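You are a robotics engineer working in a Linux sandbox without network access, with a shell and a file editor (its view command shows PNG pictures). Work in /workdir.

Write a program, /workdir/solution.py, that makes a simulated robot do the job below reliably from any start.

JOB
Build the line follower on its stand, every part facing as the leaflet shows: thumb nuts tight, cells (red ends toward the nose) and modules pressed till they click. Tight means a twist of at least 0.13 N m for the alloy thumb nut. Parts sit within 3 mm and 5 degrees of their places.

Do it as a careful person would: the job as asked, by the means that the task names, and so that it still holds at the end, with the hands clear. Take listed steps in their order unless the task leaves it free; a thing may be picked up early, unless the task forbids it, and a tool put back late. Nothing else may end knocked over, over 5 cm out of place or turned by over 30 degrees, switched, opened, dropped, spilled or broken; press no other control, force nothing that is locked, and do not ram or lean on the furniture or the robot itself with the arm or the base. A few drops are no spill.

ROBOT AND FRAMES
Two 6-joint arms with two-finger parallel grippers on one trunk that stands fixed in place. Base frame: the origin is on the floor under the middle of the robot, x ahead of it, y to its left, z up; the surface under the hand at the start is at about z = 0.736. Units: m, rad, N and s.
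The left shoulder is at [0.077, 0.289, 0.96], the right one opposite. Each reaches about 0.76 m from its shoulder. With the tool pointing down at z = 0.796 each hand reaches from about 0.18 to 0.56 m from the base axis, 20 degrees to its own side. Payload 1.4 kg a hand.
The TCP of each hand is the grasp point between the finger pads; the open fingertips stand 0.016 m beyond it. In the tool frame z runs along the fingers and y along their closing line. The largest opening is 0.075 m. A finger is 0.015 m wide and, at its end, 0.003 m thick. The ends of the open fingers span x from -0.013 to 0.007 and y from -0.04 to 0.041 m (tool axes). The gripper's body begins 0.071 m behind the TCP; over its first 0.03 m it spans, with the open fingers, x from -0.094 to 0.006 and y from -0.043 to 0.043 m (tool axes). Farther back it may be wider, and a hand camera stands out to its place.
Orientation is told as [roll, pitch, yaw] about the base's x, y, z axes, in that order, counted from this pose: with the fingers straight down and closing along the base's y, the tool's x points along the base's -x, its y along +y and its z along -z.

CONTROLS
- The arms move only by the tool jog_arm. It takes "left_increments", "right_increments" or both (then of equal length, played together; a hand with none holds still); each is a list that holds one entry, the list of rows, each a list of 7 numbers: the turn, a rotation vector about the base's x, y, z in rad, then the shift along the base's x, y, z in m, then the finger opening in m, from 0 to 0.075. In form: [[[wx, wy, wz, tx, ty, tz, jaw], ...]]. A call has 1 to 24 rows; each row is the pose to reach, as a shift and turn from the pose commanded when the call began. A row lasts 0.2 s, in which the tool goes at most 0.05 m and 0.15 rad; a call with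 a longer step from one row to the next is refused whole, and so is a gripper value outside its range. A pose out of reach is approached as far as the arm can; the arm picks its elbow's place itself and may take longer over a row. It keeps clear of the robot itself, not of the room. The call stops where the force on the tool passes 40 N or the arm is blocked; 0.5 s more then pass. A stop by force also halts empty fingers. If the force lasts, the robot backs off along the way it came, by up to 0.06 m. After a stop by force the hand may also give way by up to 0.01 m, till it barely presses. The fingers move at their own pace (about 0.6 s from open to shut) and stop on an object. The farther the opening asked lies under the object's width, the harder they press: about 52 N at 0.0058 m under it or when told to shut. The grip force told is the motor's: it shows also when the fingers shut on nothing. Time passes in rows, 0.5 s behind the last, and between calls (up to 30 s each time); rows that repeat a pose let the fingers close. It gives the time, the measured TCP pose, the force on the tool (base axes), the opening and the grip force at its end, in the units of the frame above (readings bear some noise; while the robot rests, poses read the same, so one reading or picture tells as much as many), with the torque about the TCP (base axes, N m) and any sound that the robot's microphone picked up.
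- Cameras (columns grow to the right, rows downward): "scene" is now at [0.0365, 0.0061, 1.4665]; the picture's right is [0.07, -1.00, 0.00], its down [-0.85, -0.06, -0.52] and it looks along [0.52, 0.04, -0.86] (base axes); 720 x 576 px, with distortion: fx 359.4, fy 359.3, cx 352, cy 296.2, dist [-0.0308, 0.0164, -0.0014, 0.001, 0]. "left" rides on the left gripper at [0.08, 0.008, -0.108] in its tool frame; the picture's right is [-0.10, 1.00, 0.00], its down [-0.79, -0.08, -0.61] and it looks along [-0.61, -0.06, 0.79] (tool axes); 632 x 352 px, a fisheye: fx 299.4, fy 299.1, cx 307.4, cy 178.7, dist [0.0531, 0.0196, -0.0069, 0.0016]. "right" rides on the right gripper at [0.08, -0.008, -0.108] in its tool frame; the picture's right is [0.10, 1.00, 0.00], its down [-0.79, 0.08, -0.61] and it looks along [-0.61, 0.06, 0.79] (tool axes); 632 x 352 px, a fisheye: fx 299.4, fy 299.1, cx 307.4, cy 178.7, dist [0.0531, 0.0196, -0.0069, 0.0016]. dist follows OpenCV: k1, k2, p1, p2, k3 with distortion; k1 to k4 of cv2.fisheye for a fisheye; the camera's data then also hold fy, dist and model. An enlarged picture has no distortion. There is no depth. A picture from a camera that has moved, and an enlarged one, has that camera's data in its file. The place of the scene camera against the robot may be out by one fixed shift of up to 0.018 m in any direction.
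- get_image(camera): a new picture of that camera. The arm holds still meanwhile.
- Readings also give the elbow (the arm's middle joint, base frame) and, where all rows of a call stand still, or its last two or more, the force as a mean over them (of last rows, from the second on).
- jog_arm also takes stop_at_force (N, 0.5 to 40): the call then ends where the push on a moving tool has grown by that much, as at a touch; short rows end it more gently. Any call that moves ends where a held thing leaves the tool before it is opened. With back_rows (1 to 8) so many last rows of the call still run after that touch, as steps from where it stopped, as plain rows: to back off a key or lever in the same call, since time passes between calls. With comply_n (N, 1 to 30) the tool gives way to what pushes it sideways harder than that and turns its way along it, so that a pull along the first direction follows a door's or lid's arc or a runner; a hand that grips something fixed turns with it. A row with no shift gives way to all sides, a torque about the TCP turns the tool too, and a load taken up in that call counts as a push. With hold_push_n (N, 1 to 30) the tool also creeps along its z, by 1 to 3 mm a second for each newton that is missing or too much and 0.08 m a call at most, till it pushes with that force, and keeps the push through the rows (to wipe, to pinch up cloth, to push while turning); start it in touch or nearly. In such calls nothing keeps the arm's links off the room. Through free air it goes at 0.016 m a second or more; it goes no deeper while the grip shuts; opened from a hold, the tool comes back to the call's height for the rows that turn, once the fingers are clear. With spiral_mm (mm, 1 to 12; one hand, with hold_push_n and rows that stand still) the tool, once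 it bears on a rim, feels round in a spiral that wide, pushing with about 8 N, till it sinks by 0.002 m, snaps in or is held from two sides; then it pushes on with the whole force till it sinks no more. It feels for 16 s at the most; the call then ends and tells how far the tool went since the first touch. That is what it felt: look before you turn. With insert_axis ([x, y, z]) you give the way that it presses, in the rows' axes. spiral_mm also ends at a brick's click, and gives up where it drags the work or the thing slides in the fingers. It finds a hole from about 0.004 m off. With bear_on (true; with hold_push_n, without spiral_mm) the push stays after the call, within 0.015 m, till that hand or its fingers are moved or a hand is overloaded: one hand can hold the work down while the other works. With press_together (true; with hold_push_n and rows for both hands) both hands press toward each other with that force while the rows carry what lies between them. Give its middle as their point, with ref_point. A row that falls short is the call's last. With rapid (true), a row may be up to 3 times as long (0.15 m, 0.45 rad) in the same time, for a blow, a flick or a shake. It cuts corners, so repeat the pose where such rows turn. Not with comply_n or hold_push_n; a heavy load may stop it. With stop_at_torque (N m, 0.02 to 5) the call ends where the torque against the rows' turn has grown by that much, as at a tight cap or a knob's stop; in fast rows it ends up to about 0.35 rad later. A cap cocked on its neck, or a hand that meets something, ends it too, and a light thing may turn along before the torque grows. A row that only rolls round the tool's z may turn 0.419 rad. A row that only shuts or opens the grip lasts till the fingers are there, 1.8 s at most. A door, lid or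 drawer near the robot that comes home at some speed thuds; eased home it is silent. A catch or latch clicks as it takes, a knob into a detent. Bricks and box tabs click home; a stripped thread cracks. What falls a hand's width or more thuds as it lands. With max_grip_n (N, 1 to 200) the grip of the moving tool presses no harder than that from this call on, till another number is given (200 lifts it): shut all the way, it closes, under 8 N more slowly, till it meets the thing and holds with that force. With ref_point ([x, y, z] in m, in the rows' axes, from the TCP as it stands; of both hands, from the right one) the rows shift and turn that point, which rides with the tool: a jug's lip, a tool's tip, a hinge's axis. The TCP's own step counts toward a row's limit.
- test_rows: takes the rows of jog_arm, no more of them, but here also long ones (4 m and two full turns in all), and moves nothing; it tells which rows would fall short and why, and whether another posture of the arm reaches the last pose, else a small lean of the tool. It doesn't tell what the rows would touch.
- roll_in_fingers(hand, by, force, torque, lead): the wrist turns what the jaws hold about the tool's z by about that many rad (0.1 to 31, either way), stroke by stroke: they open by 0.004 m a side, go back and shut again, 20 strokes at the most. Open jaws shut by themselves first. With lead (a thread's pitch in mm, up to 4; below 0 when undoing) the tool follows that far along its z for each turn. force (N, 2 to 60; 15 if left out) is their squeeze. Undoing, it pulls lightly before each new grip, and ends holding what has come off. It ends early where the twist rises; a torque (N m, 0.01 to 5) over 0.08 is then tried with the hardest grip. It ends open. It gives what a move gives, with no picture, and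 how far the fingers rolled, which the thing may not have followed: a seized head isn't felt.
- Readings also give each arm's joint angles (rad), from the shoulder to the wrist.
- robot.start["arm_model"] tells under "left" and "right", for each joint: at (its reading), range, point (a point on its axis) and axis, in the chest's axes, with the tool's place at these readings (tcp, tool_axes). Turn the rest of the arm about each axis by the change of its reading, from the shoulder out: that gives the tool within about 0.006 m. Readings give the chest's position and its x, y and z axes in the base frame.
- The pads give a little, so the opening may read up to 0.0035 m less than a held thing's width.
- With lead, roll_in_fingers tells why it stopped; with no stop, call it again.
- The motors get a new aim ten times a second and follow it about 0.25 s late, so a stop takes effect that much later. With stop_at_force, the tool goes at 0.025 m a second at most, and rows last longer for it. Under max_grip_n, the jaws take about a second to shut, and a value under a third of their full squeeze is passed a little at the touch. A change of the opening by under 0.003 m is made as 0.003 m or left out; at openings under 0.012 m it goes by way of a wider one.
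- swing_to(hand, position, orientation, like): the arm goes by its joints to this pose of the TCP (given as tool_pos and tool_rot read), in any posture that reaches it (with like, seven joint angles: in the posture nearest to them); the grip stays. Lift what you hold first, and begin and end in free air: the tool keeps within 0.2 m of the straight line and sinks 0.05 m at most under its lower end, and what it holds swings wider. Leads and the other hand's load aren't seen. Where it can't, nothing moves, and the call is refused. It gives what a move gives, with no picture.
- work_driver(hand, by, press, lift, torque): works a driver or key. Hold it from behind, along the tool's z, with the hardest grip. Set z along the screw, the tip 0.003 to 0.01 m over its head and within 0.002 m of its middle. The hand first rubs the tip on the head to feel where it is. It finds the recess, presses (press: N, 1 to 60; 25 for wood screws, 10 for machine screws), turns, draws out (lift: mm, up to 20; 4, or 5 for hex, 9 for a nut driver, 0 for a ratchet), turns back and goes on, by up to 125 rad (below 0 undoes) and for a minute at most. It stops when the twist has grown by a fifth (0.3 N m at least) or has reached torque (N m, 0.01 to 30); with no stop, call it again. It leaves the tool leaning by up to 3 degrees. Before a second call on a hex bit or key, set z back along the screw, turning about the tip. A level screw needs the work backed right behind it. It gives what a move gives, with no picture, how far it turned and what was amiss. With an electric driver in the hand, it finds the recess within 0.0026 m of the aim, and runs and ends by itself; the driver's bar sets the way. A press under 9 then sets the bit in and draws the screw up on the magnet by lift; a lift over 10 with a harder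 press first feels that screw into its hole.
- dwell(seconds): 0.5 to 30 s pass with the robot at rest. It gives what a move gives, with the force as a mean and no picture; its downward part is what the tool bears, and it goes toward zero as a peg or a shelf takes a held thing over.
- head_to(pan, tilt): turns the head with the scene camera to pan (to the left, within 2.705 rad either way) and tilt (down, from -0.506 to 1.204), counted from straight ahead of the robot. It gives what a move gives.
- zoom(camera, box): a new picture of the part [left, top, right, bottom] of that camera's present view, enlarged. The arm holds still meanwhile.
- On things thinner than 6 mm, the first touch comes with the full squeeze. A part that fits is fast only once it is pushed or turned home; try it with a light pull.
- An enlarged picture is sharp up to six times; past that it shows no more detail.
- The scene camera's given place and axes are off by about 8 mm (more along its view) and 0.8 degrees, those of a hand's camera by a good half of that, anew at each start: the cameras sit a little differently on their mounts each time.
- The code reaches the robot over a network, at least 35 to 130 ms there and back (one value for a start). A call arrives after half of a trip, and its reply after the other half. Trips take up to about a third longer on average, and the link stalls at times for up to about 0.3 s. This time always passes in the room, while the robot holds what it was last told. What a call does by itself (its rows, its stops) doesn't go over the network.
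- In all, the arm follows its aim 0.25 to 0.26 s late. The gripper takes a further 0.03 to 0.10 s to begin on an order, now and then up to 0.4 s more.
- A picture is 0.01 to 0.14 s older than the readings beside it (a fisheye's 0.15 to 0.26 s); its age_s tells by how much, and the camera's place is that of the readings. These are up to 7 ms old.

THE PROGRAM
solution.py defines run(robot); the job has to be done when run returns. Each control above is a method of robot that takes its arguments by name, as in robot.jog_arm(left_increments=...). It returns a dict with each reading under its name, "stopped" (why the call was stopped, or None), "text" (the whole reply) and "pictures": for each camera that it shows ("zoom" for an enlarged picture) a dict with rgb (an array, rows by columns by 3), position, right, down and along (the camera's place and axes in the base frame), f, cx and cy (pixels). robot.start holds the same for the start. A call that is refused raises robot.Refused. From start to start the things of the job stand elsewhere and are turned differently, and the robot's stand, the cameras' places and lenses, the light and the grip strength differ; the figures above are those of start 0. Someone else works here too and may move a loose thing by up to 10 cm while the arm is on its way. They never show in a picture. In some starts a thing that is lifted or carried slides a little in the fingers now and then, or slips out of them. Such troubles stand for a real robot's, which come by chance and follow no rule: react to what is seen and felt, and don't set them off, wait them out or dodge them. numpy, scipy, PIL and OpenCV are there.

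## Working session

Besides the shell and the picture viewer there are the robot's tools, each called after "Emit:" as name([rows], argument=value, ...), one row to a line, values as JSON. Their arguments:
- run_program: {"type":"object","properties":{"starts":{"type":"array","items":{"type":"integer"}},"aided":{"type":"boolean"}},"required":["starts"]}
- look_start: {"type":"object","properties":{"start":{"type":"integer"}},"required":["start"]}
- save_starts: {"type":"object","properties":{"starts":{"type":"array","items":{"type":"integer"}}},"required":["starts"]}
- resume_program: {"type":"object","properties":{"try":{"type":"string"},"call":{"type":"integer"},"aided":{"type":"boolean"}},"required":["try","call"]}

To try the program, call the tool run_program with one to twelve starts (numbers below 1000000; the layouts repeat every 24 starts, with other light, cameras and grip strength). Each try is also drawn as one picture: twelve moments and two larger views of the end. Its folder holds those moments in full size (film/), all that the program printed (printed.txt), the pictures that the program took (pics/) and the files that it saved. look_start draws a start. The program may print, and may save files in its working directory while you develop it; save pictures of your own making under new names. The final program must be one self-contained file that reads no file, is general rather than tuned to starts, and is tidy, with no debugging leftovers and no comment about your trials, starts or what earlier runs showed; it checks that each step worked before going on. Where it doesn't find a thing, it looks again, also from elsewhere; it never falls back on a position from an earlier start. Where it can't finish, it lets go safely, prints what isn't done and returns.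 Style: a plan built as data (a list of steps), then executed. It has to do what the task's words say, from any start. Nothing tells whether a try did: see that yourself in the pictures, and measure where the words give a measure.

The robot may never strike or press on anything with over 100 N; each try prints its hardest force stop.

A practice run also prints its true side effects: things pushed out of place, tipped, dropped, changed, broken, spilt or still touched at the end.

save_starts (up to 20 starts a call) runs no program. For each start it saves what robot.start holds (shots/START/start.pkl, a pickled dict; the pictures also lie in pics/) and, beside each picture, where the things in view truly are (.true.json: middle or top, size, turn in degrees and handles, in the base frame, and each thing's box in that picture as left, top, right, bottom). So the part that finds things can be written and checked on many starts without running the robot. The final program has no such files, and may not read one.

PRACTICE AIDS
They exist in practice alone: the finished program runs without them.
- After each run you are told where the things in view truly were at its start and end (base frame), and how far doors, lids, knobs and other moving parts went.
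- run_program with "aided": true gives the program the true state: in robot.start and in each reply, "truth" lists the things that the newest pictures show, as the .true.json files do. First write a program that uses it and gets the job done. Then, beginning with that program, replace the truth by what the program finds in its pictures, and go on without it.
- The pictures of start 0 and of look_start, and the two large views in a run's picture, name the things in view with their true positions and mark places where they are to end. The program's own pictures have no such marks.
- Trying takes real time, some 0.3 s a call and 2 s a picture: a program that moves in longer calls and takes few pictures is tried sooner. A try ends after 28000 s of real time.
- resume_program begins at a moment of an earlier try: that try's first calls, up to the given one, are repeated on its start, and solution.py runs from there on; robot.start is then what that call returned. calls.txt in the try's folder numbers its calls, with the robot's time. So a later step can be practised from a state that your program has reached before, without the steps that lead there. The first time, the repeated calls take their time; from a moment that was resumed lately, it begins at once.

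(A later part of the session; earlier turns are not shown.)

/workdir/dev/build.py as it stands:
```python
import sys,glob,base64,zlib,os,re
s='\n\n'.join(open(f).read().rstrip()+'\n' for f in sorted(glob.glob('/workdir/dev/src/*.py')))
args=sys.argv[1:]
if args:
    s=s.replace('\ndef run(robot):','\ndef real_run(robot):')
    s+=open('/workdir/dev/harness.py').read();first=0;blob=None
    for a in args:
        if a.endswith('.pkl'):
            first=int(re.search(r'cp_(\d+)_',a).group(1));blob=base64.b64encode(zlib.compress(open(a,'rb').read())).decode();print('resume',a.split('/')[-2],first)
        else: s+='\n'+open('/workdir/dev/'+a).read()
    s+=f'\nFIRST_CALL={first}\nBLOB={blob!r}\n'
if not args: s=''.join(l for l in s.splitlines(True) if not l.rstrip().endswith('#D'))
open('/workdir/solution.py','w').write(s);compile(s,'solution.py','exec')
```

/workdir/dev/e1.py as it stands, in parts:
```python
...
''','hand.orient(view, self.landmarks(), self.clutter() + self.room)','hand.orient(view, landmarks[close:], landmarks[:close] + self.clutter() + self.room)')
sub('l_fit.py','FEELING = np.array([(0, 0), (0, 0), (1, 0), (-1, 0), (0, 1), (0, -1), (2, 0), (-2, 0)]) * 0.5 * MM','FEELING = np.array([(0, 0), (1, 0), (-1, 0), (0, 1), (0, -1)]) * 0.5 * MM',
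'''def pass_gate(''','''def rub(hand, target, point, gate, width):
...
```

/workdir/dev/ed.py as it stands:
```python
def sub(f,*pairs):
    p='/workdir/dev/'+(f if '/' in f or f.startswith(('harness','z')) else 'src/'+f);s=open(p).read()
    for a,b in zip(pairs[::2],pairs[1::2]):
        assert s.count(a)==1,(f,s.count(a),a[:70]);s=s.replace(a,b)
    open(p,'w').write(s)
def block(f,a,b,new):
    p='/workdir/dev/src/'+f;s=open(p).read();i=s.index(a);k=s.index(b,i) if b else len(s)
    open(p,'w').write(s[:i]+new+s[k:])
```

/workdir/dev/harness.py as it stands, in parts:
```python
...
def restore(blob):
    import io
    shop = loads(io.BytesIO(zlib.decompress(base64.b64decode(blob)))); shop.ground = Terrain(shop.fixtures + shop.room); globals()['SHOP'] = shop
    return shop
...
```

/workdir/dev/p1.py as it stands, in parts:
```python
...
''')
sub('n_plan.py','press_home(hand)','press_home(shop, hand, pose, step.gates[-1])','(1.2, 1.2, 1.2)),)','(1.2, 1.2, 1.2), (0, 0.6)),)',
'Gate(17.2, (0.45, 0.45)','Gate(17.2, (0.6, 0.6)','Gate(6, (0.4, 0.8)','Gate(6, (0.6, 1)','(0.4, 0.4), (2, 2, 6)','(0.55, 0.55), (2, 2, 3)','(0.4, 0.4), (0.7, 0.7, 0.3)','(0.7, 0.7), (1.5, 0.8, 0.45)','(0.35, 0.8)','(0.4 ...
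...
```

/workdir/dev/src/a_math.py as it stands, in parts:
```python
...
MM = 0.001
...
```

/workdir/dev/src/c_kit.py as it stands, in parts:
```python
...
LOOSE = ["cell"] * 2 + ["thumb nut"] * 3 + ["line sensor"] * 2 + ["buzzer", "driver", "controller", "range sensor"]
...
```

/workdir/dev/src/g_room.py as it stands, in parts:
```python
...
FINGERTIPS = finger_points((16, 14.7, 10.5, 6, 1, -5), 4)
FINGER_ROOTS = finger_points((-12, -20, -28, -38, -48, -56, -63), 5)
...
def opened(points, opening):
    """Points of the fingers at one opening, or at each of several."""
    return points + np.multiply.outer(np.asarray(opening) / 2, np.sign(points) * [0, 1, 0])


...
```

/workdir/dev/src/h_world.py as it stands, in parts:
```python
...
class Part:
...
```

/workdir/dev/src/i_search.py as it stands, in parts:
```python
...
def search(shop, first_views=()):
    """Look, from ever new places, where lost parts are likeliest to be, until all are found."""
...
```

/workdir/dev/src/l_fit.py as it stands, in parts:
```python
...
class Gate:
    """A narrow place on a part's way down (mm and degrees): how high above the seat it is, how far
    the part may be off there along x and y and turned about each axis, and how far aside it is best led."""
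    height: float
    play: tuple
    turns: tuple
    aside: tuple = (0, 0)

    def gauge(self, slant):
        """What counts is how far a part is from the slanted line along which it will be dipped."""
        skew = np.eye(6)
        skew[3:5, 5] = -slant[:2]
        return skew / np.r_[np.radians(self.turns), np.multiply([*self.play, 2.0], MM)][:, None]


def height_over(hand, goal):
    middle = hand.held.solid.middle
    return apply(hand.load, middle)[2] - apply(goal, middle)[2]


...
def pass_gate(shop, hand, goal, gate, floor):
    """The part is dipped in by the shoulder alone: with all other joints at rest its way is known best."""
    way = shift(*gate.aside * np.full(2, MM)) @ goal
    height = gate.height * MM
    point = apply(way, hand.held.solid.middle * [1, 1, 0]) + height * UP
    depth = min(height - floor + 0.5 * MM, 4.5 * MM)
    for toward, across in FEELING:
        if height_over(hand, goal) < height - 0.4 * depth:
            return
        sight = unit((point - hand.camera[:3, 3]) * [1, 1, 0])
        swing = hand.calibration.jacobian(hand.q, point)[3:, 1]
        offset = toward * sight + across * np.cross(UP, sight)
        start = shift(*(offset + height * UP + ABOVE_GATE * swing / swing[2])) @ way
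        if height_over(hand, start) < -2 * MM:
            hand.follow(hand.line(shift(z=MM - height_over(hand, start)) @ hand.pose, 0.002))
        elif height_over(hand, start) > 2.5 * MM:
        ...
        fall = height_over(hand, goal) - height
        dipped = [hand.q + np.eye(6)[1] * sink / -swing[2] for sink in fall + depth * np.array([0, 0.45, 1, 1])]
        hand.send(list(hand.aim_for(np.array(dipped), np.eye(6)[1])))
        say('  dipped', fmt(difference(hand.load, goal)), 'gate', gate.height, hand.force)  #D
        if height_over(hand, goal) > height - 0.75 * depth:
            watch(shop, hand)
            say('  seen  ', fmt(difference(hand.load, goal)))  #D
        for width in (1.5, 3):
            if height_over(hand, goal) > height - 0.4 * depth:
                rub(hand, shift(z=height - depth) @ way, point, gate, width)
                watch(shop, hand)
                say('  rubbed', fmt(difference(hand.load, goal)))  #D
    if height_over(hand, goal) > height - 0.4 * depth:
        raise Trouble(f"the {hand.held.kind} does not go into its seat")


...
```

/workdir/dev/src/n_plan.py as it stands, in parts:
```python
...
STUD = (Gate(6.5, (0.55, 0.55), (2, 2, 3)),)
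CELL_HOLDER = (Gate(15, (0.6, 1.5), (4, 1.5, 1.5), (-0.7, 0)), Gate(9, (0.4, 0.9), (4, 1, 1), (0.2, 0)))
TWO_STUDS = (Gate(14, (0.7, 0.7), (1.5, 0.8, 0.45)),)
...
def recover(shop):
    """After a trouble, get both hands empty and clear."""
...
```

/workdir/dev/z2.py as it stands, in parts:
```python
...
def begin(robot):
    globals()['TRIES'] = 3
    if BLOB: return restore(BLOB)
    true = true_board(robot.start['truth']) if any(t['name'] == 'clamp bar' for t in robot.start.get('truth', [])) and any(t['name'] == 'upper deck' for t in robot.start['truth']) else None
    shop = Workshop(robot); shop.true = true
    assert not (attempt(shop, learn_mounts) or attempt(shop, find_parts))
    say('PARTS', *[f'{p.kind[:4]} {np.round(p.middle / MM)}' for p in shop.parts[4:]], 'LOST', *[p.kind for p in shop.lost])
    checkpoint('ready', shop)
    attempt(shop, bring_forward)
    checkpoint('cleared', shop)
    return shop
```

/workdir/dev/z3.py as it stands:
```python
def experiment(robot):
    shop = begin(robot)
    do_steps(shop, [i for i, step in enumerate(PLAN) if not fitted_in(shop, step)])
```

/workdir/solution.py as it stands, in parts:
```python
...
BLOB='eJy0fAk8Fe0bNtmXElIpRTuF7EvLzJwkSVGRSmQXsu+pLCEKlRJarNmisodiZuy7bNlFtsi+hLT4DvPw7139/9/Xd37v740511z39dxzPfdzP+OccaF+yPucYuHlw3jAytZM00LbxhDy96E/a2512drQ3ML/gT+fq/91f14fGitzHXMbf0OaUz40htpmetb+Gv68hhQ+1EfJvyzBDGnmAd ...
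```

```bash
cd /workdir/dev; python - <<'E'
from ed import *
sub('l_fit.py','''    the part may be off there along x and y and turned about each axis, and how far aside it is best led."""''',
'''    the part may be off there along x and y and turned about each axis, how far aside it is best led
    and how far below it the part has surely passed."""''',
'''    aside: tuple = (0, 0)
''','''    aside: tuple = (0, 0)
    through: float = 1.8
''',
'''    depth = min(height - floor + 0.5 * MM, 4.5 * MM)
''','''    depth = min(height - floor + 0.5 * MM, 4.5 * MM)
    passed = height - min(0.4 * depth, gate.through * MM)
''',
"        if height_over(hand, goal) < height - 0.4 * depth:","        if height_over(hand, goal) < passed:",
"            if height_over(hand, goal) > height - 0.4 * depth:","            if height_over(hand, goal) > passed:",
"    if height_over(hand, goal) > height - 0.4 * depth:\n        raise","    if height_over(hand, goal) > passed:\n        raise")
sub('n_plan.py',"Gate(9, (0.4, 0.9), (4, 1, 1), (0.2, 0))","Gate(9.4, (0.4, 0.9), (4, 1, 1), (0.2, 0), 0.8)")
sub('z2.py',"    if BLOB: return restore(BLOB)\n","""    if BLOB:
        shop = restore(BLOB)
        have = [p.kind for p in shop.parts + shop.lost + [h.held for h in shop.hands if h.held]]
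        shop.lost += [Part(k, None) for k in set(LOOSE) for _ in range(LOOSE.count(k) - have.count(k))]
        if any(h.held for h in shop.hands): recover(shop)
        search(shop)
        return shop
""")
E
python build.py z2.py z3.py ../runs/040_start22/cp_0688_after7.pkl; cat src/j_grips.py
```

```text
resume 040_start22 688
# ----------------------------------------------------------------------------
# Ways to grip the parts, and journeys from where they lie to where they belong
# ----------------------------------------------------------------------------


@dataclass(frozen=True)
class Pinch:
    """Two opposite faces of a part (mm): where they lie along an axis, and, in the other two axes,
    the rectangle that the pads can bear on and the places for the fingertips, each with a cost.
    For a pinch across two edges, these axes are slanted by so many degrees about x and y."""
    axis: int
    faces: tuple
    patch: tuple
    anchors: tuple
    slant: tuple = (0, 0)


def board_pinches(width, length):
    def anchors(half):
        return (0, 9.3, 0), (-0.4 * half, 9.3, 0.4), (0.4 * half, 9.3, 0.4)
    return [Pinch(0, (-width / 2, width / 2), (-length / 2, length / 2, 8.5, 10.1), anchors(min(length, 28) / 2)),
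            Pinch(1, (-length / 2, length / 2), (-width / 2, width / 2, 8.5, 10.1), anchors(width / 2))]


PINCHES = {
    "line sensor": board_pinches(16, 24),
    "buzzer": [*board_pinches(16, 16), *[Pinch(axis, (-1.9 * side, 15.1 * side), (-4, 4, 11.5, 11.5), ((0, 11.5, 8),), np.multiply(slant, side))
                                         for axis, slant in enumerate([(0, -34), (34, 0)]) for side in SIDES]],
    "driver": [*board_pinches(20, 28), Pinch(1, (5.6, 12.6), (-8, 8, 10.1, 18), ((0, 17, 8),))],
    "controller": [board_pinches(18, 45)[0], Pinch(1, (-23.5, 22.5), (-4, 4, 8.5, 11), ((0, 9.7, 1),)),
                   *[Pinch(1, (-19, 19), (x - 1.25, x + 1.25, 0, 8.5), ((x, 4, 1),)) for x in (-7.6, 7.6)]],
    "range sensor": [Pinch(1, (-22.5, 22.5), (3.1, 4.7, 10.1, 30.9), ((3.9, 16, 0), (3.9, 20.5, 0), (3.9, 25, 0.3))),
                     Pinch(0, (-8.2, 4.7), (7, 19, 15, 26), ((11, 20.5, 1.5),)),
                     Pinch(0, (-8.2, 4.7), (-19, -7, 15, 26), ((-11, 20.5, 1.5),)),
                     Pinch(2, (0, 30.9), (3.5, 5.5, -12, 12), ((4.4, 0, 2),))],
    "thumb nut": [Pinch(0, (-8.9, 8.9), (0, 0, 3, 12), ((0, 7.5, 0), (0, 5, 0.1), (0, 10, 0.1)))],
    "cell": [Pinch(1, (-9, 9), (-30, 30, 0, 0), ((0, 0, 0), (-16, 0, 8), (16, 0, 8)))],
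    "drive unit": [Pinch(0, (-12.3, 12.3), (-50, -2, 0, 0), ((-36, 0, 0),)),
                   Pinch(0, (-30, 30), (-64.5, -58.5, 0, 0), ((-61.5, 0, 0),)),
                   Pinch(1, (-65.5, -57.5), (-10, 10, 15, 28), ((0, 22, 0),))],
    "clamp bar": [Pinch(0, (-9, 9), (-42, 42, 0, 6), ((0, 3, 0), *[(y, 3, abs(y) / 60) for y in (-28, -20, 20, 28)]))],
    "deck": [Pinch(1, (-29, 29), (-74, 74, 0, 3), ((0, 1.5, 0), (-20, 1.5, 0.6), (20, 1.5, 0.6)))],
}
ROOMS = ((8 * MM, 0.0), (5 * MM, 0.3), (2.5 * MM, 1.2))
TIPPINGS = ((0, 0.0), (12 * DEG, 1.5), (35 * DEG, 50.0))
SKEWS = np.arange(-40, 41, 8) * DEG
STOP_COST = 4.0


@dataclass
class Grips:
    """Poses of the tool in a part's frame, each with the widest opening that the part itself leaves room for."""
    poses: np.ndarray
    widths: np.ndarray
    costs: np.ndarray
    widest: np.ndarray


def pierces(solid, points):
    """Whether any of some points (..., n, 3) is inside a solid."""
    return np.any([np.any(np.all(points @ solid.planes[a:b, :3].T < solid.planes[a:b, 3], axis=-1), axis=-1)
                   for a, b in zip(solid.plane_at, solid.plane_at[1:])], axis=0)


def socket_grips():
    """The fingertips stand on the deck and close on its two rear sockets; so the hand may lean, and reaches farther."""
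    poses = [frame(rot_x(lean * DEG) @ rot_z(np.pi / 2) @ TOOL_DOWN) for lean in range(0, 46, 5)]
    soles = [min(apply(pose, FINGERTIPS), key=lambda point: point[2]) * [0, 1, 1] for pose in poses]
    return [(shift(*(np.array([13.5, 0, 2.5]) * MM - sole)) @ pose, 48.7 * MM, 3.5, 59 * MM)
            for pose, sole in zip(poses, soles)]


@cache
def grips_of(kind, spacing=10):
    poses, widths, costs = [], [], []
    for pinch in PINCHES[kind]:
        axes = rot(np.radians([*pinch.slant, 0])).T
        closing, flat = axes[pinch.axis], np.delete(axes, pinch.axis, 0)
        middle, width = closing * np.mean(pinch.faces) * MM, np.ptp(pinch.faces) * MM
        u0, u1, v0, v1 = pinch.patch
        patch = np.mgrid[u0:u1 + 0.1:0.5, v0:v1 + 0.1:0.5].reshape(2, -1).T * MM @ flat + middle
        for angle, side, (u, v, cost) in itertools.product(np.arange(0, 360, spacing) * DEG, SIDES, pinch.anchors):
            along = -np.array([np.sin(angle), np.cos(angle)]) @ flat
            R = np.c_[np.cross(side * closing, along), side * closing, along]
            least = np.inf
            for past in (0, 2, 4.5, 8):
                pose = frame(R, np.array([u, v]) * MM @ flat + middle - R @ [-MM, 0, (15.5 - past) * MM])
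                x, _, z = apply(inverse(pose), patch).T / MM
                on_pad = (z < 14.3) & (z > -8) & (x < 5.5) & (x > -5.3 + 0.82 * (z - 14.7))
                length = np.sqrt(12 * (x[on_pad].var() + z[on_pad].var())) if on_pad.any() else 0
                deep = 15.5 - z[on_pad].min() if on_pad.any() else 0
                total = cost + 7 / max(length, 0.1) + 3 / max(deep, 0.1)
                if length > 4 and deep > 3 and total < least - 0.05:
                    least = total
                    poses, widths, costs = poses + [pose], widths + [width], costs + [total]
    poses, widths, costs = np.array(poses), np.array(widths), np.array(costs)
    fingers = opened(np.vstack([FINGERTIPS, FINGER_ROOTS]), widths + 0.002)
    free = ~(pierces(SOLIDS[kind], apply(poses, fingers)) | pierces(SOLIDS[kind], apply(poses, HAND_BODY + 0.004 * UP)))
    found = list(zip(poses[free], widths[free], costs[free], itertools.repeat(OPEN)))
    found += socket_grips() if kind == "deck" else []
    return Grips(*map(np.array, zip(*found)))


def tools_at(kind, pose, grips, tipping=0.0):
    """The tool's pose for each likeness of a part's pose (rows) and each grip (columns).

    A tool that would lean far can lean less by tipping the part onto an edge, from where it settles by itself.
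    """
    tools = (pose @ SYMMETRIES[kind])[:, None] @ grips.poses
    if not tipping:
        return tools
    tipped = tools @ frame(rot_y(-np.sign(tools[..., 2, 0]) * tipping))
    outline = apply(inverse(grips.poses), SOLIDS[kind].corners)
    tipped[..., :2, 3] += np.einsum("lgab,gb->lga", (tools - tipped)[..., :2, :3], outline.mean(1))
    tipped[..., 2, 3] += np.subtract(*(np.einsum("lgb,gnb->lgn", T[..., 2, :3], outline).min(2) for T in (tools, tipped)))
    return np.where(tools[..., 2:3, 2:3] > -np.cos(38 * DEG), tipped, np.eye(4))


def holds(hand, tools, grips, terrain, leeway=0.0, care=1, rise=0.03):
    """What it costs to hold a part with each of these tool poses (infinite where it cannot be done),
    and how far the fingers may open there. Care puts more weight on an easy posture and a free view."""
    costs, openings = np.full(tools.shape[:2], np.inf), np.zeros(tools.shape[:2])
    at = np.array(np.nonzero((tools[..., 2, 2] < -0.45) & (np.abs(tools[..., 2, 1]) < 0.62)))
    at = at[:, terrain.clearance(apply(tools[tuple(at)], HAND_BODY[-32:]), 7) > 0.004 - 3 * leeway]
    q = hand.calibration.rough_joints(tools[tuple(at)] + np.multiply.outer([0, rise], shift(z=1) - np.eye(4))[:, None])
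    effort = strain(q, 50 * leeway).max(0)
    at, q, effort = at[:, effort < 1], q[0, effort < 1], effort[effort < 1]
    if not len(q):
        return costs, openings
    tool, width = tools[tuple(at)], grips.widths[at[1]]
    body = terrain.clearance(apply(tool, HAND_BODY), 7) - 0.004 + 3 * leeway
    body = np.minimum(body, terrain.clearance(arm_spine(hand.calibration, q), ARM_RADIUS + 5) - ARM_RADIUS * MM + 10 * leeway)
    cost = (care * (3 * effort ** 2 + (np.arccos(np.minimum(-tool[:, 2, 2], 1)) / 0.8) ** 2) + 3 * tool[:, 2, 1] ** 2
            + np.where(body > 0, np.clip(1 - body / 0.01, 0, 1), np.inf) + 2 * care * (terrain.clearance(apply(tool, SIGHT_LINE)) < 0))
    tips = terrain.clearance(apply(tool, opened(FINGERTIPS, width + 0.001)))
    for room, price in ROOMS[::-1]:
        opening = np.minimum(width + 2 * room, grips.widest[at[1]])
        tips = np.minimum(tips, terrain.clearance(apply(tool, opened(FINGERTIPS, opening)), 0 if leeway else 1))
        roots = terrain.clearance(apply(tool, opened(FINGER_ROOTS, opening)), 2 if leeway else 3)
        total = cost + price + np.where(np.minimum(tips, roots - MM) > 0.4 * MM - leeway, np.clip(1 - tips / 0.002, 0, 2), np.inf)
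        better = total < costs[tuple(at)]
        costs[tuple(at[:, better])], openings[tuple(at[:, better])] = total[better], opening[better]
    return costs, openings


def free_places(kind, terrain):
    """A few places before the chassis where a part can be put down, with level ground and room round them."""
    radius = int(np.max(np.linalg.norm(SOLIDS[kind].corners - SOLIDS[kind].middle, axis=1)) / MM) + 8
    cells = np.mgrid[-0.3:0.31:0.01, -0.31:-0.04:0.01, 0:0.005:0.01].reshape(3, -1).T
    level = np.where(over_board(cells), 0, TABLE)
    to_edge = np.abs(cells[:, 1] - BOARD_LOW[1]) / MM
    cost = np.where((to_edge > radius) & (terrain.height(cells, radius) < level + MM), 0.0, np.inf)
    for reach, price in ((25, 1.0), (50, 0.5)):
        cost += price * np.clip((terrain.height(cells, radius + reach) - level) / 0.02, 0, 1.5)
    places = []
    for x in (0.02, 0.17, -0.15):
        best = np.argmin(cost + np.linalg.norm(cells - [x, -0.19, 0], axis=1) / 0.08)
        if np.isfinite(cost[best]):
            places.append(cells[best])
            cost[np.linalg.norm(cells - cells[best], axis=1) < 0.06] = np.inf
    return places


@dataclass
class Start:
    """How a part is taken up; the shutting fingers turn it on the spot by the skew."""
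    cost: float
    hand: Hand
    grip: np.ndarray
    width: float
    opening: float
    widest: float
    skew: float


class Journey:
    """The cheapest way to bring a part to its goal, with as many stops on the bench for a new grip as it takes."""

    def __init__(self, shop, part, goal):
        self.hands, self.part, self.terrain = shop.hands, part, shop.terrain(part)
        self.grips, self.stops, self.remaining = grips_of(part.kind), [goal], np.zeros(1)
        self.charted, self.widest = False, OPEN
        self.onward = {hand: self.costs(hand, goal) + self.grips.costs for hand in self.hands}

    def costs(self, hand, pose, tipping=0.0):
        tools = tools_at(self.part.kind, pose, self.grips, tipping)
        return holds(hand, tools, self.grips, self.terrain, 0, self.care(pose))[0].min(0)

    def care(self, pose):
        """An upright hand on a bent arm is steadiest, which counts at the goal, and most where a part is to be pressed."""
        return 1 if pose is not self.stops[0] else 7 if self.part.kind in SOCKETS else 1.5 if self.part.kind == "drive unit" else 4

    def chart(self):
        """Work out what the rest of the journey costs from each way of lying at each free place."""
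        kind, self.charted = self.part.kind, True
        for place in free_places(kind, self.terrain):
            for R, firm in stances(kind):
                self.stops += [lying(kind, turn, place, self.terrain) for turn in headings(kind, R, 30 * DEG) if firm]
        tipping, price = TIPPINGS[1]
        leaving, arriving = {}, {}
        for hand in self.hands:
            leaving[hand], tipped = (np.array([self.costs(hand, stop, angle) for stop in self.stops]) for angle in (0, tipping))
            arriving[hand] = np.vstack([leaving[hand][:1], np.minimum(leaving[hand], tipped + price)[1:]])
        self.remaining = np.r_[0, np.full(len(self.stops) - 1, np.inf)]
        for _ in range(5):
            self.remaining[1:] = STOP_COST + np.min([(leaving[hand] + self.onward[hand]).min(1) for hand in self.hands], 0)[1:]
            self.onward = {hand: (arriving[hand] + self.remaining[:, None]).min(0) + self.grips.costs for hand in self.hands}
        self.remaining = np.minimum(self.remaining, 10 * STOP_COST)

    def cheapest(self, grips, onward, skew=0.0):
        """The best start with some grips, given what each hand's way onward costs with each of them."""
        kind, starts = self.part.kind, []
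        tools = tools_at(kind, turn_about(rot_z(skew), self.part.middle) @ self.part.pose, grips)
        for hand in self.hands:
            costs, openings = holds(hand, tools, grips, self.terrain)
            roomy = (openings - 0.002) * np.cos(skew) > grips.widths + 0.014 * abs(np.sin(skew))
            costs += onward[hand] + np.where(roomy, abs(skew) / 0.15, np.inf)
            at = likeness, k = np.unravel_index(np.argmin(costs), costs.shape)
            starts.append(Start(costs[at], hand, SYMMETRIES[kind][likeness] @ grips.poses[k], grips.widths[k],
                                openings[at], grips.widest[k], skew))
        return min(starts, key=lambda start: start.cost)

    def best_start(self):
        return self.cheapest(self.grips, self.onward)

    def any_start(self, spacing=10, skews=(0,)):
        """The easiest way to take the part up, wherever it may lead."""
        grips = grips_of(self.part.kind, spacing)
        return min((self.cheapest(grips, dict.fromkeys(self.hands, grips.costs), skew) for skew in skews), key=lambda start: start.cost)

    def start(self):
        if self.best_start().cost > STOP_COST + 3 and not self.charted:
            self.chart()
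        start = self.best_start()
        if not np.isfinite(start.cost):
            start = self.any_start(2.5, SKEWS)
        if not np.isfinite(start.cost):
            raise Trouble(f"there is no way to grip the {self.part.kind}")
        self.widest = start.widest
        say('start', self.part.kind, start.cost, start.hand.hand, 'width', start.width / MM, start.opening / MM, 'skew', start.skew / DEG, 'along', (self.part.pose @ start.grip)[:3, 2], 'tip', apply(start.grip, np.array([0, 0, .016])) / MM, len(self.stops))  #D
        return start

    def next_stop(self, hand, aside=False):
        """Where the hand takes the part as it holds it now: the pose, whether it is the goal, and how far to open."""
        if aside and not self.charted:
            self.chart()
        grip, best = Grips(*(np.array([value]) for value in (inverse(hand.hold), hand.width, 0, self.widest))), (np.inf,)
        for (tipping, price), k in itertools.product(TIPPINGS, np.argsort(self.remaining)):
            if self.remaining[k] + price < best[0] and (k or not (aside or tipping)):
                tools = tools_at(self.part.kind, self.stops[k], grip, tipping)
                costs, openings = holds(hand, tools, grip, self.terrain, 1.5 * MM, self.care(self.stops[k]))
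                cost, at = costs.min() + price + self.remaining[k], (np.argmin(costs), 0)
                best = (cost, tools[at] @ hand.hold, k == 0, openings[at]) if cost < best[0] else best
        if len(best) == 1 and not self.charted:
            self.chart()
            return self.next_stop(hand)
        if len(best) == 1:
            raise Trouble(f"there is no place to put the {self.part.kind} down")
        say('stop', best[0], best[2], apply(best[1], self.part.solid.middle) / MM, 'tilt', np.degrees(np.arccos(np.clip(best[1][2, 2], -1, 1))), 'along', (best[1] @ inverse(hand.hold))[:3, 2], best[3] / MM)  #D
        return best[1:]
```

Emit:
resume_program(try="040_start22", call=688, aided=true)

```text
start 22: the program ran to its end; ended at 1561 s after 202 calls; force stops 0; side effects: none; picture: runs/041_start22/film.png
truly, at the start (base frame, m): drive unit middle [0.503, 0.325, 0.786], turned -83.0 degrees; drive unit middle [0.515, 0.226, 0.786], turned -83.0 degrees; clamp bar middle [0.457, 0.397, 0.768], turned -83.0 degrees; upper deck middle [0.622, -0.253, 0.77], turned -83.0 degrees; lithium cell middle [0.378, 0.373, 0.763], turned 111.0 degrees; line sensor middle [0.471, -0.175, 0.761], turned -83.0 degrees; lithium cell middle [0.428, 0.207, 0.763], turned -83.0 degrees; line sensor middle [0.497, -0.472, 0.749], turned 124.0 degrees; alloy thumb nut middle [0.659, -0.065, 0.759], turned -131.0 degrees; alloy thumb nut middle [0.711, -0.223, 0.759], turned 149.0 degrees; alloy thumb nut middle [0.325, -0.032, 0.747], turned 124.0 degrees; controller board middle [0.569, -0.452, 0.748], turned -53.0 degrees; driver module middle [0.413, -0.065, 0.763], turned 1.0 degrees; buzzer module middle [0.679, -0.393, 0.763],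 turned -94.0 degrees; range sensor middle [0.382, -0.203, 0.75], turned -119.0 degrees; robot chassis middle [0.524, 0.008, 0.791], turned -83.0 degrees
truly, at the end (base frame, m): drive unit middle [0.579, -0.1, 0.79], turned 96.0 degrees; drive unit middle [0.498, -0.11, 0.79], turned -83.0 degrees; clamp bar middle [0.538, -0.105, 0.805], turned -81.0 degrees; upper deck middle [0.526, -0.003, 0.812], turned -83.0 degrees; lithium cell middle [0.509, -0.006, 0.789], turned -83.0 degrees; line sensor middle [0.471, -0.175, 0.761], turned -83.0 degrees; lithium cell middle [0.543, -0.002, 0.789], turned -83.0 degrees; line sensor middle [0.497, -0.472, 0.749], turned 124.0 degrees; alloy thumb nut middle [0.538, -0.105, 0.814], turned 82.0 degrees; alloy thumb nut middle [0.518, 0.056, 0.816], turned 123.0 degrees; alloy thumb nut middle [0.533, -0.063, 0.816], turned -149.0 degrees; controller board middle [0.592, -0.465, 0.748], turned 38.0 degrees; driver module middle [0.526, -0.001, 0.822], turned -83.0 degrees; buzzer module middle [0.522, 0.028, 0.822], turned -83.0 degrees; range sensor middle [0.382, -0.203, 0.75], turned -119.0 degrees
TROUBLE the fingers have missed the controller
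TROUBLE the controller is no longer where it was
TROUBLE the fingers have missed the controller
TROUBLE the fingers have missed the controller
FAILED at step 11
calls 890 sim 1561 real 521
```

```bash
cd /workdir/dev; ./L 041 220 | awk '/STEP 9/,/STEP 11/' | grep -E "STEP|start|stop|dipped|rubbed|pressed|done|TRUTH"| cut -c1-150; ./L 041 220 | awk '/STEP 11/,0' | grep -vE "nudge|look" | head -60
```

```text
[803 1421s] === STEP 9 buzzer
[803 1421s] start buzzer 7.2 right width 16.0 32.0 skew 0.0 along [0.12 0.63 -0.77] tip [0. -2.45 4.83] 109
[814 1439s] stop 5.26 True [-18.51 0.88 68.48] tilt 0.42 along [0. 0.62 -0.78] 26.0
[822 1452s] dipped [-0.7 -0.36 0.5 -0.25 1.21 3.3] gate 3.5 [0.84 -0.53 2.6]
[825 1456s] rubbed [0.33 0.19 -0.53 -0.61 1.34 0.81]
[826 1460s] pressed 19 1 [0. -0.02 -0.53 0.51 -0.44 1.01] [1.4 -2.5 1.68]
[827 1464s] pressed 26 1 [-0.04 -0.01 -0.56 0.5 -0.57 1.15] [-3.44 3.13 1.82]
[830 1466s] TRUTH buzze [-19.9 -0.2 68.5] y-1 t0 chass [-0.7 -0.5 37.5] y0 t0
[830 1466s] done 9 45 s 27 calls
[830 1466s] === STEP 10 driver
[830 1466s] start driver 4.83 right width 20.0 36.0 skew 0.0 along [-0.48 0.06 -0.87] tip [0. 1.63 4.47] 1
[837 1477s] stop 3.09 True [10.49 0.84 68.37] tilt 0.42 along [0.01 0.48 -0.88] 30.0
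[846 1490s] dipped [-0.79 0.47 0.53 0.46 -0.37 2.43] gate 3.5 [1.74 -4.66 1.87]
[849 1496s] pressed 19 1 [-0.14 0.44 0.25 -0.91 -1.51 0.48] [3.3 -5.12 -3.03]
[850 1499s] pressed 26 1 [-0.23 0.37 0.3 -0.94 -1.39 0.51] [-1.02 0.72 1.5]
[853 1501s] TRUTH drive [9.4 0.3 68.5] y0 t0 chass [0.2 -0.6 37.5] y0 t0
[853 1501s] done 10 35 s 23 calls
[853 1501s] === STEP 11 controller
[853 1501s] === STEP 11 controller
[853 1501s] start controller 23.1 right width 38.0 48.0 skew 0.0 along [0.54 0.35 -0.76] tip [-6.76 0. 6.56] 145
[854 1508s] travel right 15 to [448.37 -25.95 31.23] miss [-0.59 0.08 0.03 -0.81 -4.2 -5.22] None
[856 1508s] study [462.83 -11.18 -5.95] [('cont', 177, 1207, 680, 0.75), ('cont', 177, 1207, 680, 0.75), ('cont', 177, 1206, 680, 0.75), ('cont', 177, 1207, 680, 0.75)]
[856 1508s] found off by [0.02 0.02 -1.31 0.77 0.55 0.22]
[857 1511s] at grip [0.41 0.1 -0.16 2.01 1.11 1.79]
[858 1512s] settled [-0.08 0.75 0.14 -0.21 -0.6 0.32] [-0.02 0.61 -0.4]
[859 1513s] gripped 29.6 of 38.0 0.0
[859 1513s] TROUBLE the fingers have missed the controller
[860 1515s] start controller 22.79 right width 38.0 54.0 skew 0.0 along [0.55 0.33 -0.76] tip [-6.76 0. 6.56] 145
[861 1518s] travel right 5 to [450.33 -23.31 33.21] miss [-0.26 0.07 -0.02 0.4 -2.08 -3.45] None
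[863 1518s] study [463.81 -10.96 -5.73] [('cont', 177, -830, 687, 0.06), ('cont', 177, -830, 687, 0.06)]
[864 1518s] study [492.71 21.55 -5.] []
[864 1518s] TROUBLE the controller is no longer where it was
[866 1525s] travel right 14 to [389.32 -24.76 160.89] miss [-0.06 -0.17 0.34 0.52 0.64 2.73] None
[868 1525s] study [478.42 10.95 -5.] [('cont', 177, 1561, 899, 0.61), ('cont', 177, 1561, 899, 0.61), ('cont', 177, 1515, 905, 0.56), ('cont', 145, 870, 990, 0.17)]
[868 1525s] start controller 22.78 right width 38.0 54.0 skew 0.0 along [-0.38 0.52 -0.77] tip [-6.76 0. 6.56] 145
[869 1532s] travel right 10 to [491.86 -6.72 33.89] miss [-0.49 -0.01 -0.28 2.38 -4.29 -2.75] None
[871 1532s] study [478.21 10.6 -5.8] [('cont', 177, 898, 682, 0.74), ('cont', 177, 898, 682, 0.74), ('cont', 177, 899, 681, 0.74), ('cont', 177, 842, 689, 0.63)]
[871 1532s] found off by [-0.08 0.1 -1.75 -0.64 -0.91 0.01]
[872 1535s] at grip [0.14 -0.02 -0.28 2.19 -0.99 0.36]
[873 1536s] settled [0.02 -0.11 -0.16 0.96 -0.69 -0.08] [2.44 1.82 -0.48]
[874 1537s] gripped 42.6 of 38.0 58.3
[874 1537s] TROUBLE the fingers have missed the controller
[876 1540s] start controller 22.81 right width 38.0 54.0 skew 0.0 along [-0.36 0.53 -0.77] tip [-6.76 0. 6.56] 145
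[877 1544s] travel right 3 to [487.86 -6.48 31.23] miss [-0.75 0.42 -0.15 -1.06 -3.13 -5.4] None
[879 1544s] study [477.98 9.98 -5.8] [('cont', 176, 875, 689, 0.75), ('cont', 176, 875, 689, 0.75), ('cont', 177, 881, 688, 0.74), ('cont', 177, 878, 689, 0.74)]
[879 1544s] found off by [0.06 0.2 -1.16 0.09 -1.21 0.11]
[880 1547s] at grip [0.1 0.09 0.08 -1.37 0.95 -0.07]
[884 1552s] settled [0.13 0.14 -0.01 -0.72 0.66 0.15] [0.56 0.43 0.]
[885 1552s] gripped 42.6 of 38.0 57.8
[885 1552s] TROUBLE the fingers have missed the controller
[888 1559s] travel right 13 to [323.63 -337.18 335.8] miss [-0. -0.04 0.02 -0.06 -1.39 1.19] None
[890 1561s] travel left 3 to [-380.98 -247.22 336.79] miss [0.45 0.14 0.23 -1.06 3.03 -0.2] None
```

```bash
cd /workdir/dev; ./M 041 3 500 856 863 864 868 871 879
```

```text
(no output)
```

View /workdir/pics/m1.png

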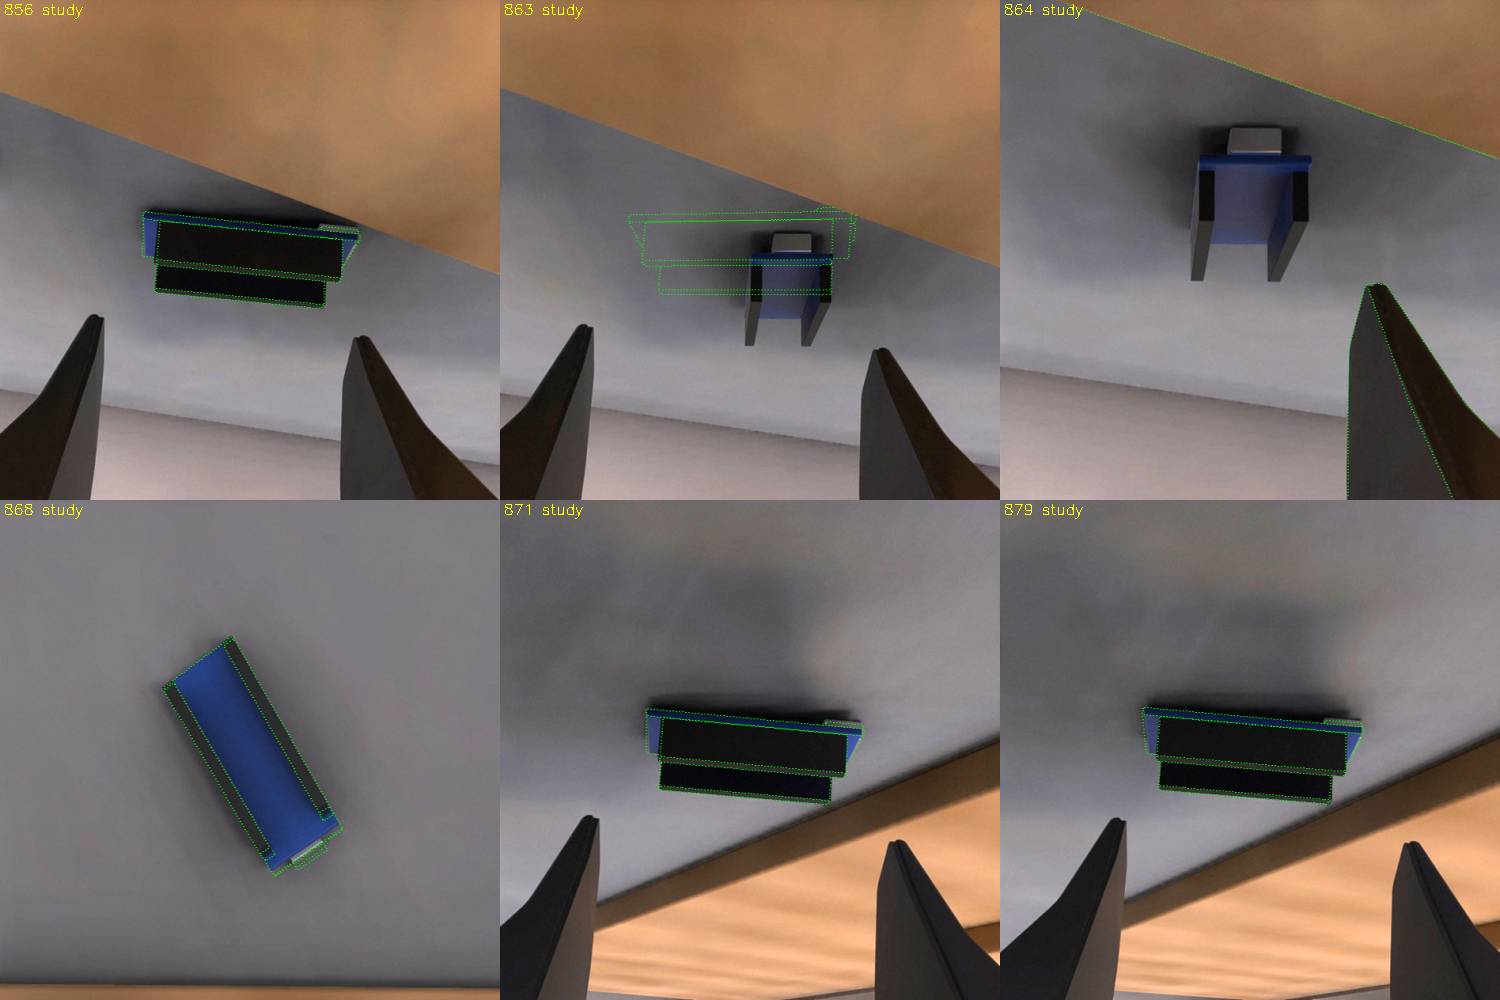

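```bash
cd /workdir/dev; cat src/g_room.py | sed -n 1,102p; cat u9.py
```

```text
# ----------------------------------------------------------------------------
# Keeping clear: a map of heights, and the bulk of a hand and its arm
# ----------------------------------------------------------------------------

WALLS = Solid([block(0, 440, 1400, 120, -12, 1200, "white", edges=False),
               *[block(660 * side, 0, 100, 1200, -12, 1200, "white", edges=False) for side in SIDES]])
PLINTH = Solid([block(-100, 0, 500, 920, 0, 895, "black", edges=False)])


class Terrain:
    """The heights of bodies on a grid of one millimetre."""

    CORNER, CELLS = np.array([-0.7, -0.6]), np.array([1400, 1050])

    def __init__(self, bodies, ground=None):
        heights = np.full(self.CELLS, TABLE, np.float32) if ground is None else ground.widened(0).copy()
        for solid, pose in bodies:
            cells = (apply(pose, solid.corners)[:, :2] - self.CORNER) / MM
            normals = solid.planes[:, :3] @ pose[:3, :3].T + [0, 0, 1e-9]
            offsets = solid.planes[:, 3] + normals @ pose[:3, 3] + 0.3 * MM * np.hypot(*normals.T[:2])
            for k in range(len(solid.pieces)):
                own = cells[solid.corner_at[k]:solid.corner_at[k + 1]]
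                low, high = (np.clip(end, 0, self.CELLS).astype(int) for end in (own.min(0), own.max(0) + 2))
                x, y = np.ogrid[low[0]:high[0], low[1]:high[1]]
                x, y, top, bottom = x * MM + self.CORNER[0], y * MM + self.CORNER[1], np.inf, -np.inf
                for face in range(solid.plane_at[k], solid.plane_at[k + 1]):
                    level = (offsets[face] - normals[face, 0] * x - normals[face, 1] * y) / normals[face, 2]
                    if normals[face, 2] > 0:
                        top = np.minimum(top, level)
                    else:
                        bottom = np.maximum(bottom, level)
                patch = heights[low[0]:high[0], low[1]:high[1]]
                patch[:] = np.maximum(patch, np.where(top >= bottom, top, TABLE))
        self.maps = {0: heights}

    def widened(self, spread):
        """The map with every body grown sideways by so many millimetres."""
        if spread not in self.maps:
            shape = cv2.MORPH_ELLIPSE if 1 < spread < 8 else cv2.MORPH_RECT
            self.maps[spread] = cv2.dilate(self.maps[0], cv2.getStructuringElement(shape, (2 * spread + 1,) * 2))
        return self.maps[spread]

    def height(self, points, spread=0):
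        x, y = (np.clip((points[..., k] - self.CORNER[k]) / MM + 0.5, 0, self.CELLS[k] - 1).astype(int) for k in (0, 1))
        return self.widened(spread)[x, y]

    def clearance(self, points, spread=0):
        """How far the lowest of some points (..., n, 3) stays above the map."""
        return np.min(points[..., 2] - self.height(points, spread), axis=-1)


def finger_points(levels, across):
    """Points on the inner and the outer face of both fingers when they are shut."""
    sections = np.array(FINGER[::-1])
    points = []
    for z in levels:
        x0, x1, y0, y1 = (np.interp(z, sections[:, 0], sections[:, k]) for k in range(1, 5))
        points += [(x, side * max(y, 0.01), z) for x in np.linspace(x0, x1, across) for y in (y0, y1) for side in SIDES]
    return np.array(points) * MM


def skin(solid, spacing):
    """Points spread over the corners and the long edges of a solid's pieces."""
    points = []
    for piece in solid.pieces:
        first, second = np.split(piece.corners, 2)
        for start, end in ((first, second), (first, np.roll(first, 1, 0)), (second, np.roll(second, 1, 0))):
            count = int(np.linalg.norm(end - start, axis=1).max() / spacing) + 2
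            points.append(np.linspace(start, end, count).reshape(-1, 3))
    points = np.vstack(points)
    spread = points[np.unique(np.round(points / (0.7 * spacing)), axis=0, return_index=True)[1]]
    return np.vstack([solid.corners[ConvexHull(solid.corners).vertices], spread])


FINGERTIPS = finger_points((16, 14.7, 10.5, 6, 1, -5), 4)
FINGER_ROOTS = finger_points((-12, -20, -28, -38, -48, -56, -63), 5)
HAND_BODY = MM * np.array([(x, y, z) for x in np.linspace(-90, 6, 7) for y in np.linspace(-46, 46, 7) for z in (-69, -100)
                           if x in (-90, 6) or abs(y) == 46 or z == -69]
                          + [(x, y, z) for x, z in ((40, -100), (68, -103), (88, -94), (106, -118), (88, -140))
                             for y in (-24, -8, 8, 24)])
SIGHT_LINE = np.linspace([5, 0, 0], [70, 0, -95], 24) * MM
ARM_RADIUS = 40


def opened(points, opening):
    """Points of the fingers at one opening, or at each of several."""
    return points + np.multiply.outer(np.asarray(opening) / 2, np.sign(points) * [0, 1, 0])


def arm_spine(calibration, q):
    """The middles of balls that fill an arm from its elbow to its hand's motor."""
    frames = calibration.foot @ link_frames(q + calibration.values[6:12])
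    joints = frames[..., :3, 3]
    forearm = [apply(frames[..., 2, :, :], np.array([x, 0, 0.06])) for x in np.linspace(0, 0.245, 6)]
    hand = [apply(frames[..., 5, :, :], np.array([x, 0, 0])) for x in (0, 0.035)]
    return np.stack([joints[..., 2, :], *forearm, (joints[..., 3, :] + joints[..., 4, :]) / 2, *hand], axis=-2)


def strain(q, leeway=0.0):
    """How near joint angles come to their ends and the elbow to being straight: 0 is easy, 1 too much."""
    room = np.minimum(q - JOINT_LOW, JOINT_HIGH - q) - 0.06 + leeway * np.array([0.8, 0.8, 2, 0.8, 0.8, 0.8])
    return np.clip(1 - room / np.array([0.1, 0.1, 0.35, 0.15, 0.3, 0.12]), 0, 1).max(-1)
from u6 import *
def why(w,part,g):
    o=[part.kind,np.round(part.middle/MM),'tilt %.0f'%np.degrees(np.arccos(np.clip(part.pose[2,2],-1,1))),'x',np.round(part.pose[:2,0],1),'z',np.round(part.pose[:2,2],1)]
    for h in w.hands:
        v=(part.middle-h.calibration.foot[:3,3])[:2];o+=[h.hand[0],'r%.2f'%norm(v),np.round(unit(v),1)]
    o+=['near',[(p.kind[:4],np.round((p.middle-part.middle)[:2]/MM)) for p in w.parts if p is not part and norm(p.middle-part.middle)<.07]]
    print('   ',*o)
def simulate(w,part,g,aside=False):
    J=Journey(w,part,g);o=''
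    for n in range(6):
        try:
            s=J.start();H=s.hand;aw=not np.isfinite(J.best_start().cost)
            H.hold,H.width=inverse(s.grip),s.width
            pose,last,_=J.next_stop(H,aside)
        except Trouble as e: why(w,part,g);return o+'!!'
        R=settled(part.kind,pose[:3,:3])
        o+=('%.0f'%s.cost if n==0 else '')+(f'*{s.skew/DEG:.0f}' if aw else '')+H.hand[0].upper()+('/' if not last and R[2]@pose[2,:3]<.99 else '')
        part.pose=lying(part.kind,R,apply(pose,part.solid.middle),J.terrain)
        if last or aside: break
    return o
if __name__=='__main__':
  for s in map(int,sys.argv[1:]):
    w=fake(s);populate(w,s);o=[];t0=time.time()
    for part in w.parts[4:]:
        if part.middle[1]<0: continue
        last=max(i for i,(k,g) in enumerate(GOALS) if k==part.kind);J=Journey(w,part,GOALS[last][1])
        now=J.any_start().cost;J.terrain=Terrain([(SOLIDS[k],g) for k,g in GOALS[:last]],J.terrain)
        if not J.any_start().cost<now+1: o.append('['+part.kind[:3]+simulate(w,part,GOALS[last][1],True)+']')
    for k,g in GOALS:
        ps=[p for p in w.parts if p.kind==k and not p.fitted]
        if not ps: w.parts.append(Part(k,g,True));o.append('-');continue
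        part=min(ps,key=lambda p:Journey(w,p,g).best_start().cost)
        tilt=np.degrees(np.arccos(np.clip(part.pose[2,2],-1,1)));r=simulate(w,part,g)
        o.append(k[:3]+(f'({tilt:.0f})' if tilt>5 and k!='cell' else '')+r);part.pose=g;part.fitted=True
    print(s,*o,'%.0fs'%(time.time()-t0),flush=True)
```

```bash
cd /workdir/dev; export OMP_NUM_THREADS=1; python - <<'E'
from ed import *
sub('j_grips.py',"""    fingers = opened(np.vstack([FINGERTIPS, FINGER_ROOTS]), widths + 0.002)
""","""    strays = [FINGERTIPS + np.array([x, 0, z]) * 2 * MM for x, z in ((0, 0), (-1, 0), (-0.7, 0.7), (0, 1), (0.7, 0.7), (1, 0))]
    fingers = opened(np.vstack([*strays, FINGER_ROOTS]), widths + 0.002)
""","((x, 4, 1),)) for x in (-7.6, 7.6)]","((x, 2.5, 1), (x, 4, 1))) for x in (-7.6, 7.6)]")
E
(python u9.py 0 1 2 3 4 5 6 7 8 9 10 11 > o1.txt 2>&1 &) ; python u9.py 12 13 14 15 16 17 18 19 20 21 22 23 > o2.txt 2>&1; sleep 20; cat o1.txt o2.txt
```

```text
0 [lin5L] dri1L dri2L cla4L thu3R cel2L cel9LL dec6R thu1L thu3L buz6RL dri10RL con3L ran(90)8RL lin1L lin6RL 37s
1 dri1R dri2R cla7LR thu1R cel1R cel2R dec1R thu1R thu1R buz4R dri7RR con2R ran(90)16RL/R lin3R lin1R 15s
2 dri1R dri2R cla7LR thu1R cel1R cel2R dec1R thu1R thu2R buz1R dri1R con2R ran(90)8RR lin2R lin3R 10s
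3 [cel13*-8R] dri2R dri8LR cla8LR thu1R cel2R cel6LR dec4R thu3R thu1R buz3R dri2R con2R ran(90)17R/R lin7R lin11RL 44s
4 dri1L dri5L cla4L thu4R cel2L cel1L dec7R thu8R thu(180)18R/L buz7RL dri8R con9R ran(90)9R/L lin1L lin1L 31s
5 [lin3*8R] dri1L dri5L cla4L thu3R cel4L cel4L dec6R thu5R thu4R buz(104)18RR/L dri7R con5R ran(90)8RL lin1L lin6RL 25s
6 [thu6R] dri1L dri9LR cla4L thu4R cel3L cel3L dec7R thu1L thu4L buz8RL dri8RL con7R ran(90)12RRL lin3L lin4L 35s
7 [lin12R] dri1L dri3L cla5L thu4R cel2L cel1L dec6R thu(90)13RL thu(180)20R/L buz7RL dri7RL con10RL ran(90)18RRL lin1L lin1L 33s
8 [con8*-32R] dri1L dri5L cla4L thu4L cel2L cel6LL dec7R thu1L thu3L buz(180)19LL/L dri(158)16RLL con(177)21LLL ran(90)11R/L lin5L lin9RL 35s
9 [lin7R] dri2L dri7LR cla7LR thu1R cel4L cel4L dec4R thu3L thu1R buz7R dri3R con3R ran(99)13R/L lin3L lin7R 30s
10 [lin9R] dri1L dri6L cla7LR thu1R cel2L cel2L dec5R thu1L thu2R buz13R dri3R con4R ran(90)13RRL lin1L lin5R 20s
11 [lin10R] dri3L dri8LR cla9LR thu3R cel5L cel3L dec4R thu4L thu3R buz9R dri7R con8R ran(90)15R/L lin6L lin8RL 41s
12 dri0L dri2L cla3L thu2L cel1L cel2L dec8R thu3L thu4R buz6RL dri6RL con7RL ran(90)7RL lin2L lin8RL 28s
13 dri4L dri8LR cla8LR thu1R cel2R cel7L dec2R thu4R thu1R buz4R dri3R con(177)22R/RR ran(90)15R/R lin11R lin(82)16RL 31s
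14 dri2L dri6LR cla7LR thu1R cel4L cel4L dec2R thu3R thu4R buz3R dri3R con2R ran(99)20RL/L lin7R lin7RL 31s
    buzzer [301. 150.   9.] tilt 0 x [0.9 0.5] z [0. 0.] l r0.78 [0.6 0.8] r r0.72 [-0.1  1. ] near []
    buzzer [301. 150.   9.] tilt 0 x [0.9 0.5] z [0. 0.] l r0.78 [0.6 0.8] r r0.72 [-0.1  1. ] near []
15 [thu4L] [buz!!] dri1L dri5L cla3L thu4L cel1L cel1L dec13RL thu1L thu(90)13RL buz!! dri18RL con9RL ran(99)9L/L lin6L lin6RL 43s
16 [lin8R] dri2L dri7LR cla5L thu1R cel3L cel3L dec2R thu4L thu1R buz6R dri4R con3R ran(90)14R/L lin4L lin(180)18RRL 27s
17 [thu4*0R] dri2R dri6LR cla7LR thu1R cel4R cel6R dec2R thu3R thu1R buz(104)18RR/R dri2R con3R ran(90)14R/L lin7R lin5R 42s
18 [lin6L] dri1L dri2L cla3L thu3L cel1L cel5L dec13RL thu3L thu5R buz6RL dri9RL con7RL ran(90)7LL lin1L lin7RL 26s
19 [lin8R] [thu4L] [ran3*-8R] dri0L dri2L cla2L thu1L cel1L cel1L dec8R thu1L thu6R buz5L dri6RL con7R ran(90)7RL lin1L lin(180)17L/L 34s
20 [thu6*8R] dri1L dri3L cla4L thu4R cel2L cel6LL dec6R thu4L thu5R buz8RL dri7RL con8RL ran(90)8RL lin7L lin(180)18RRL 44s
21 dri0L dri2L cla3L thu2L cel2L cel3L dec12RL thu3L thu5R buz1L dri7RL con10RL ran(90)7RL lin2L lin(180)18RRL 22s
22 [thu4*-8R] dri1L dri8LR cla8LR thu3R cel4L cel2L dec5R thu2L thu8R buz7R dri5R con(177)24R/RR ran(90)13RRL lin7RL lin7R 46s
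23 dri1L dri5L cla3L thu3R cel2L cel8LL dec5R thu5R thu3R buz8R dri7RL con8RL ran(99)16RL/L lin1L lin4L 25s
```

```bash
cd /workdir/dev; python build.py z2.py z3.py ../runs/041_start22/cp_0853_after10.pkl
```

```text
resume 041_start22 853
```

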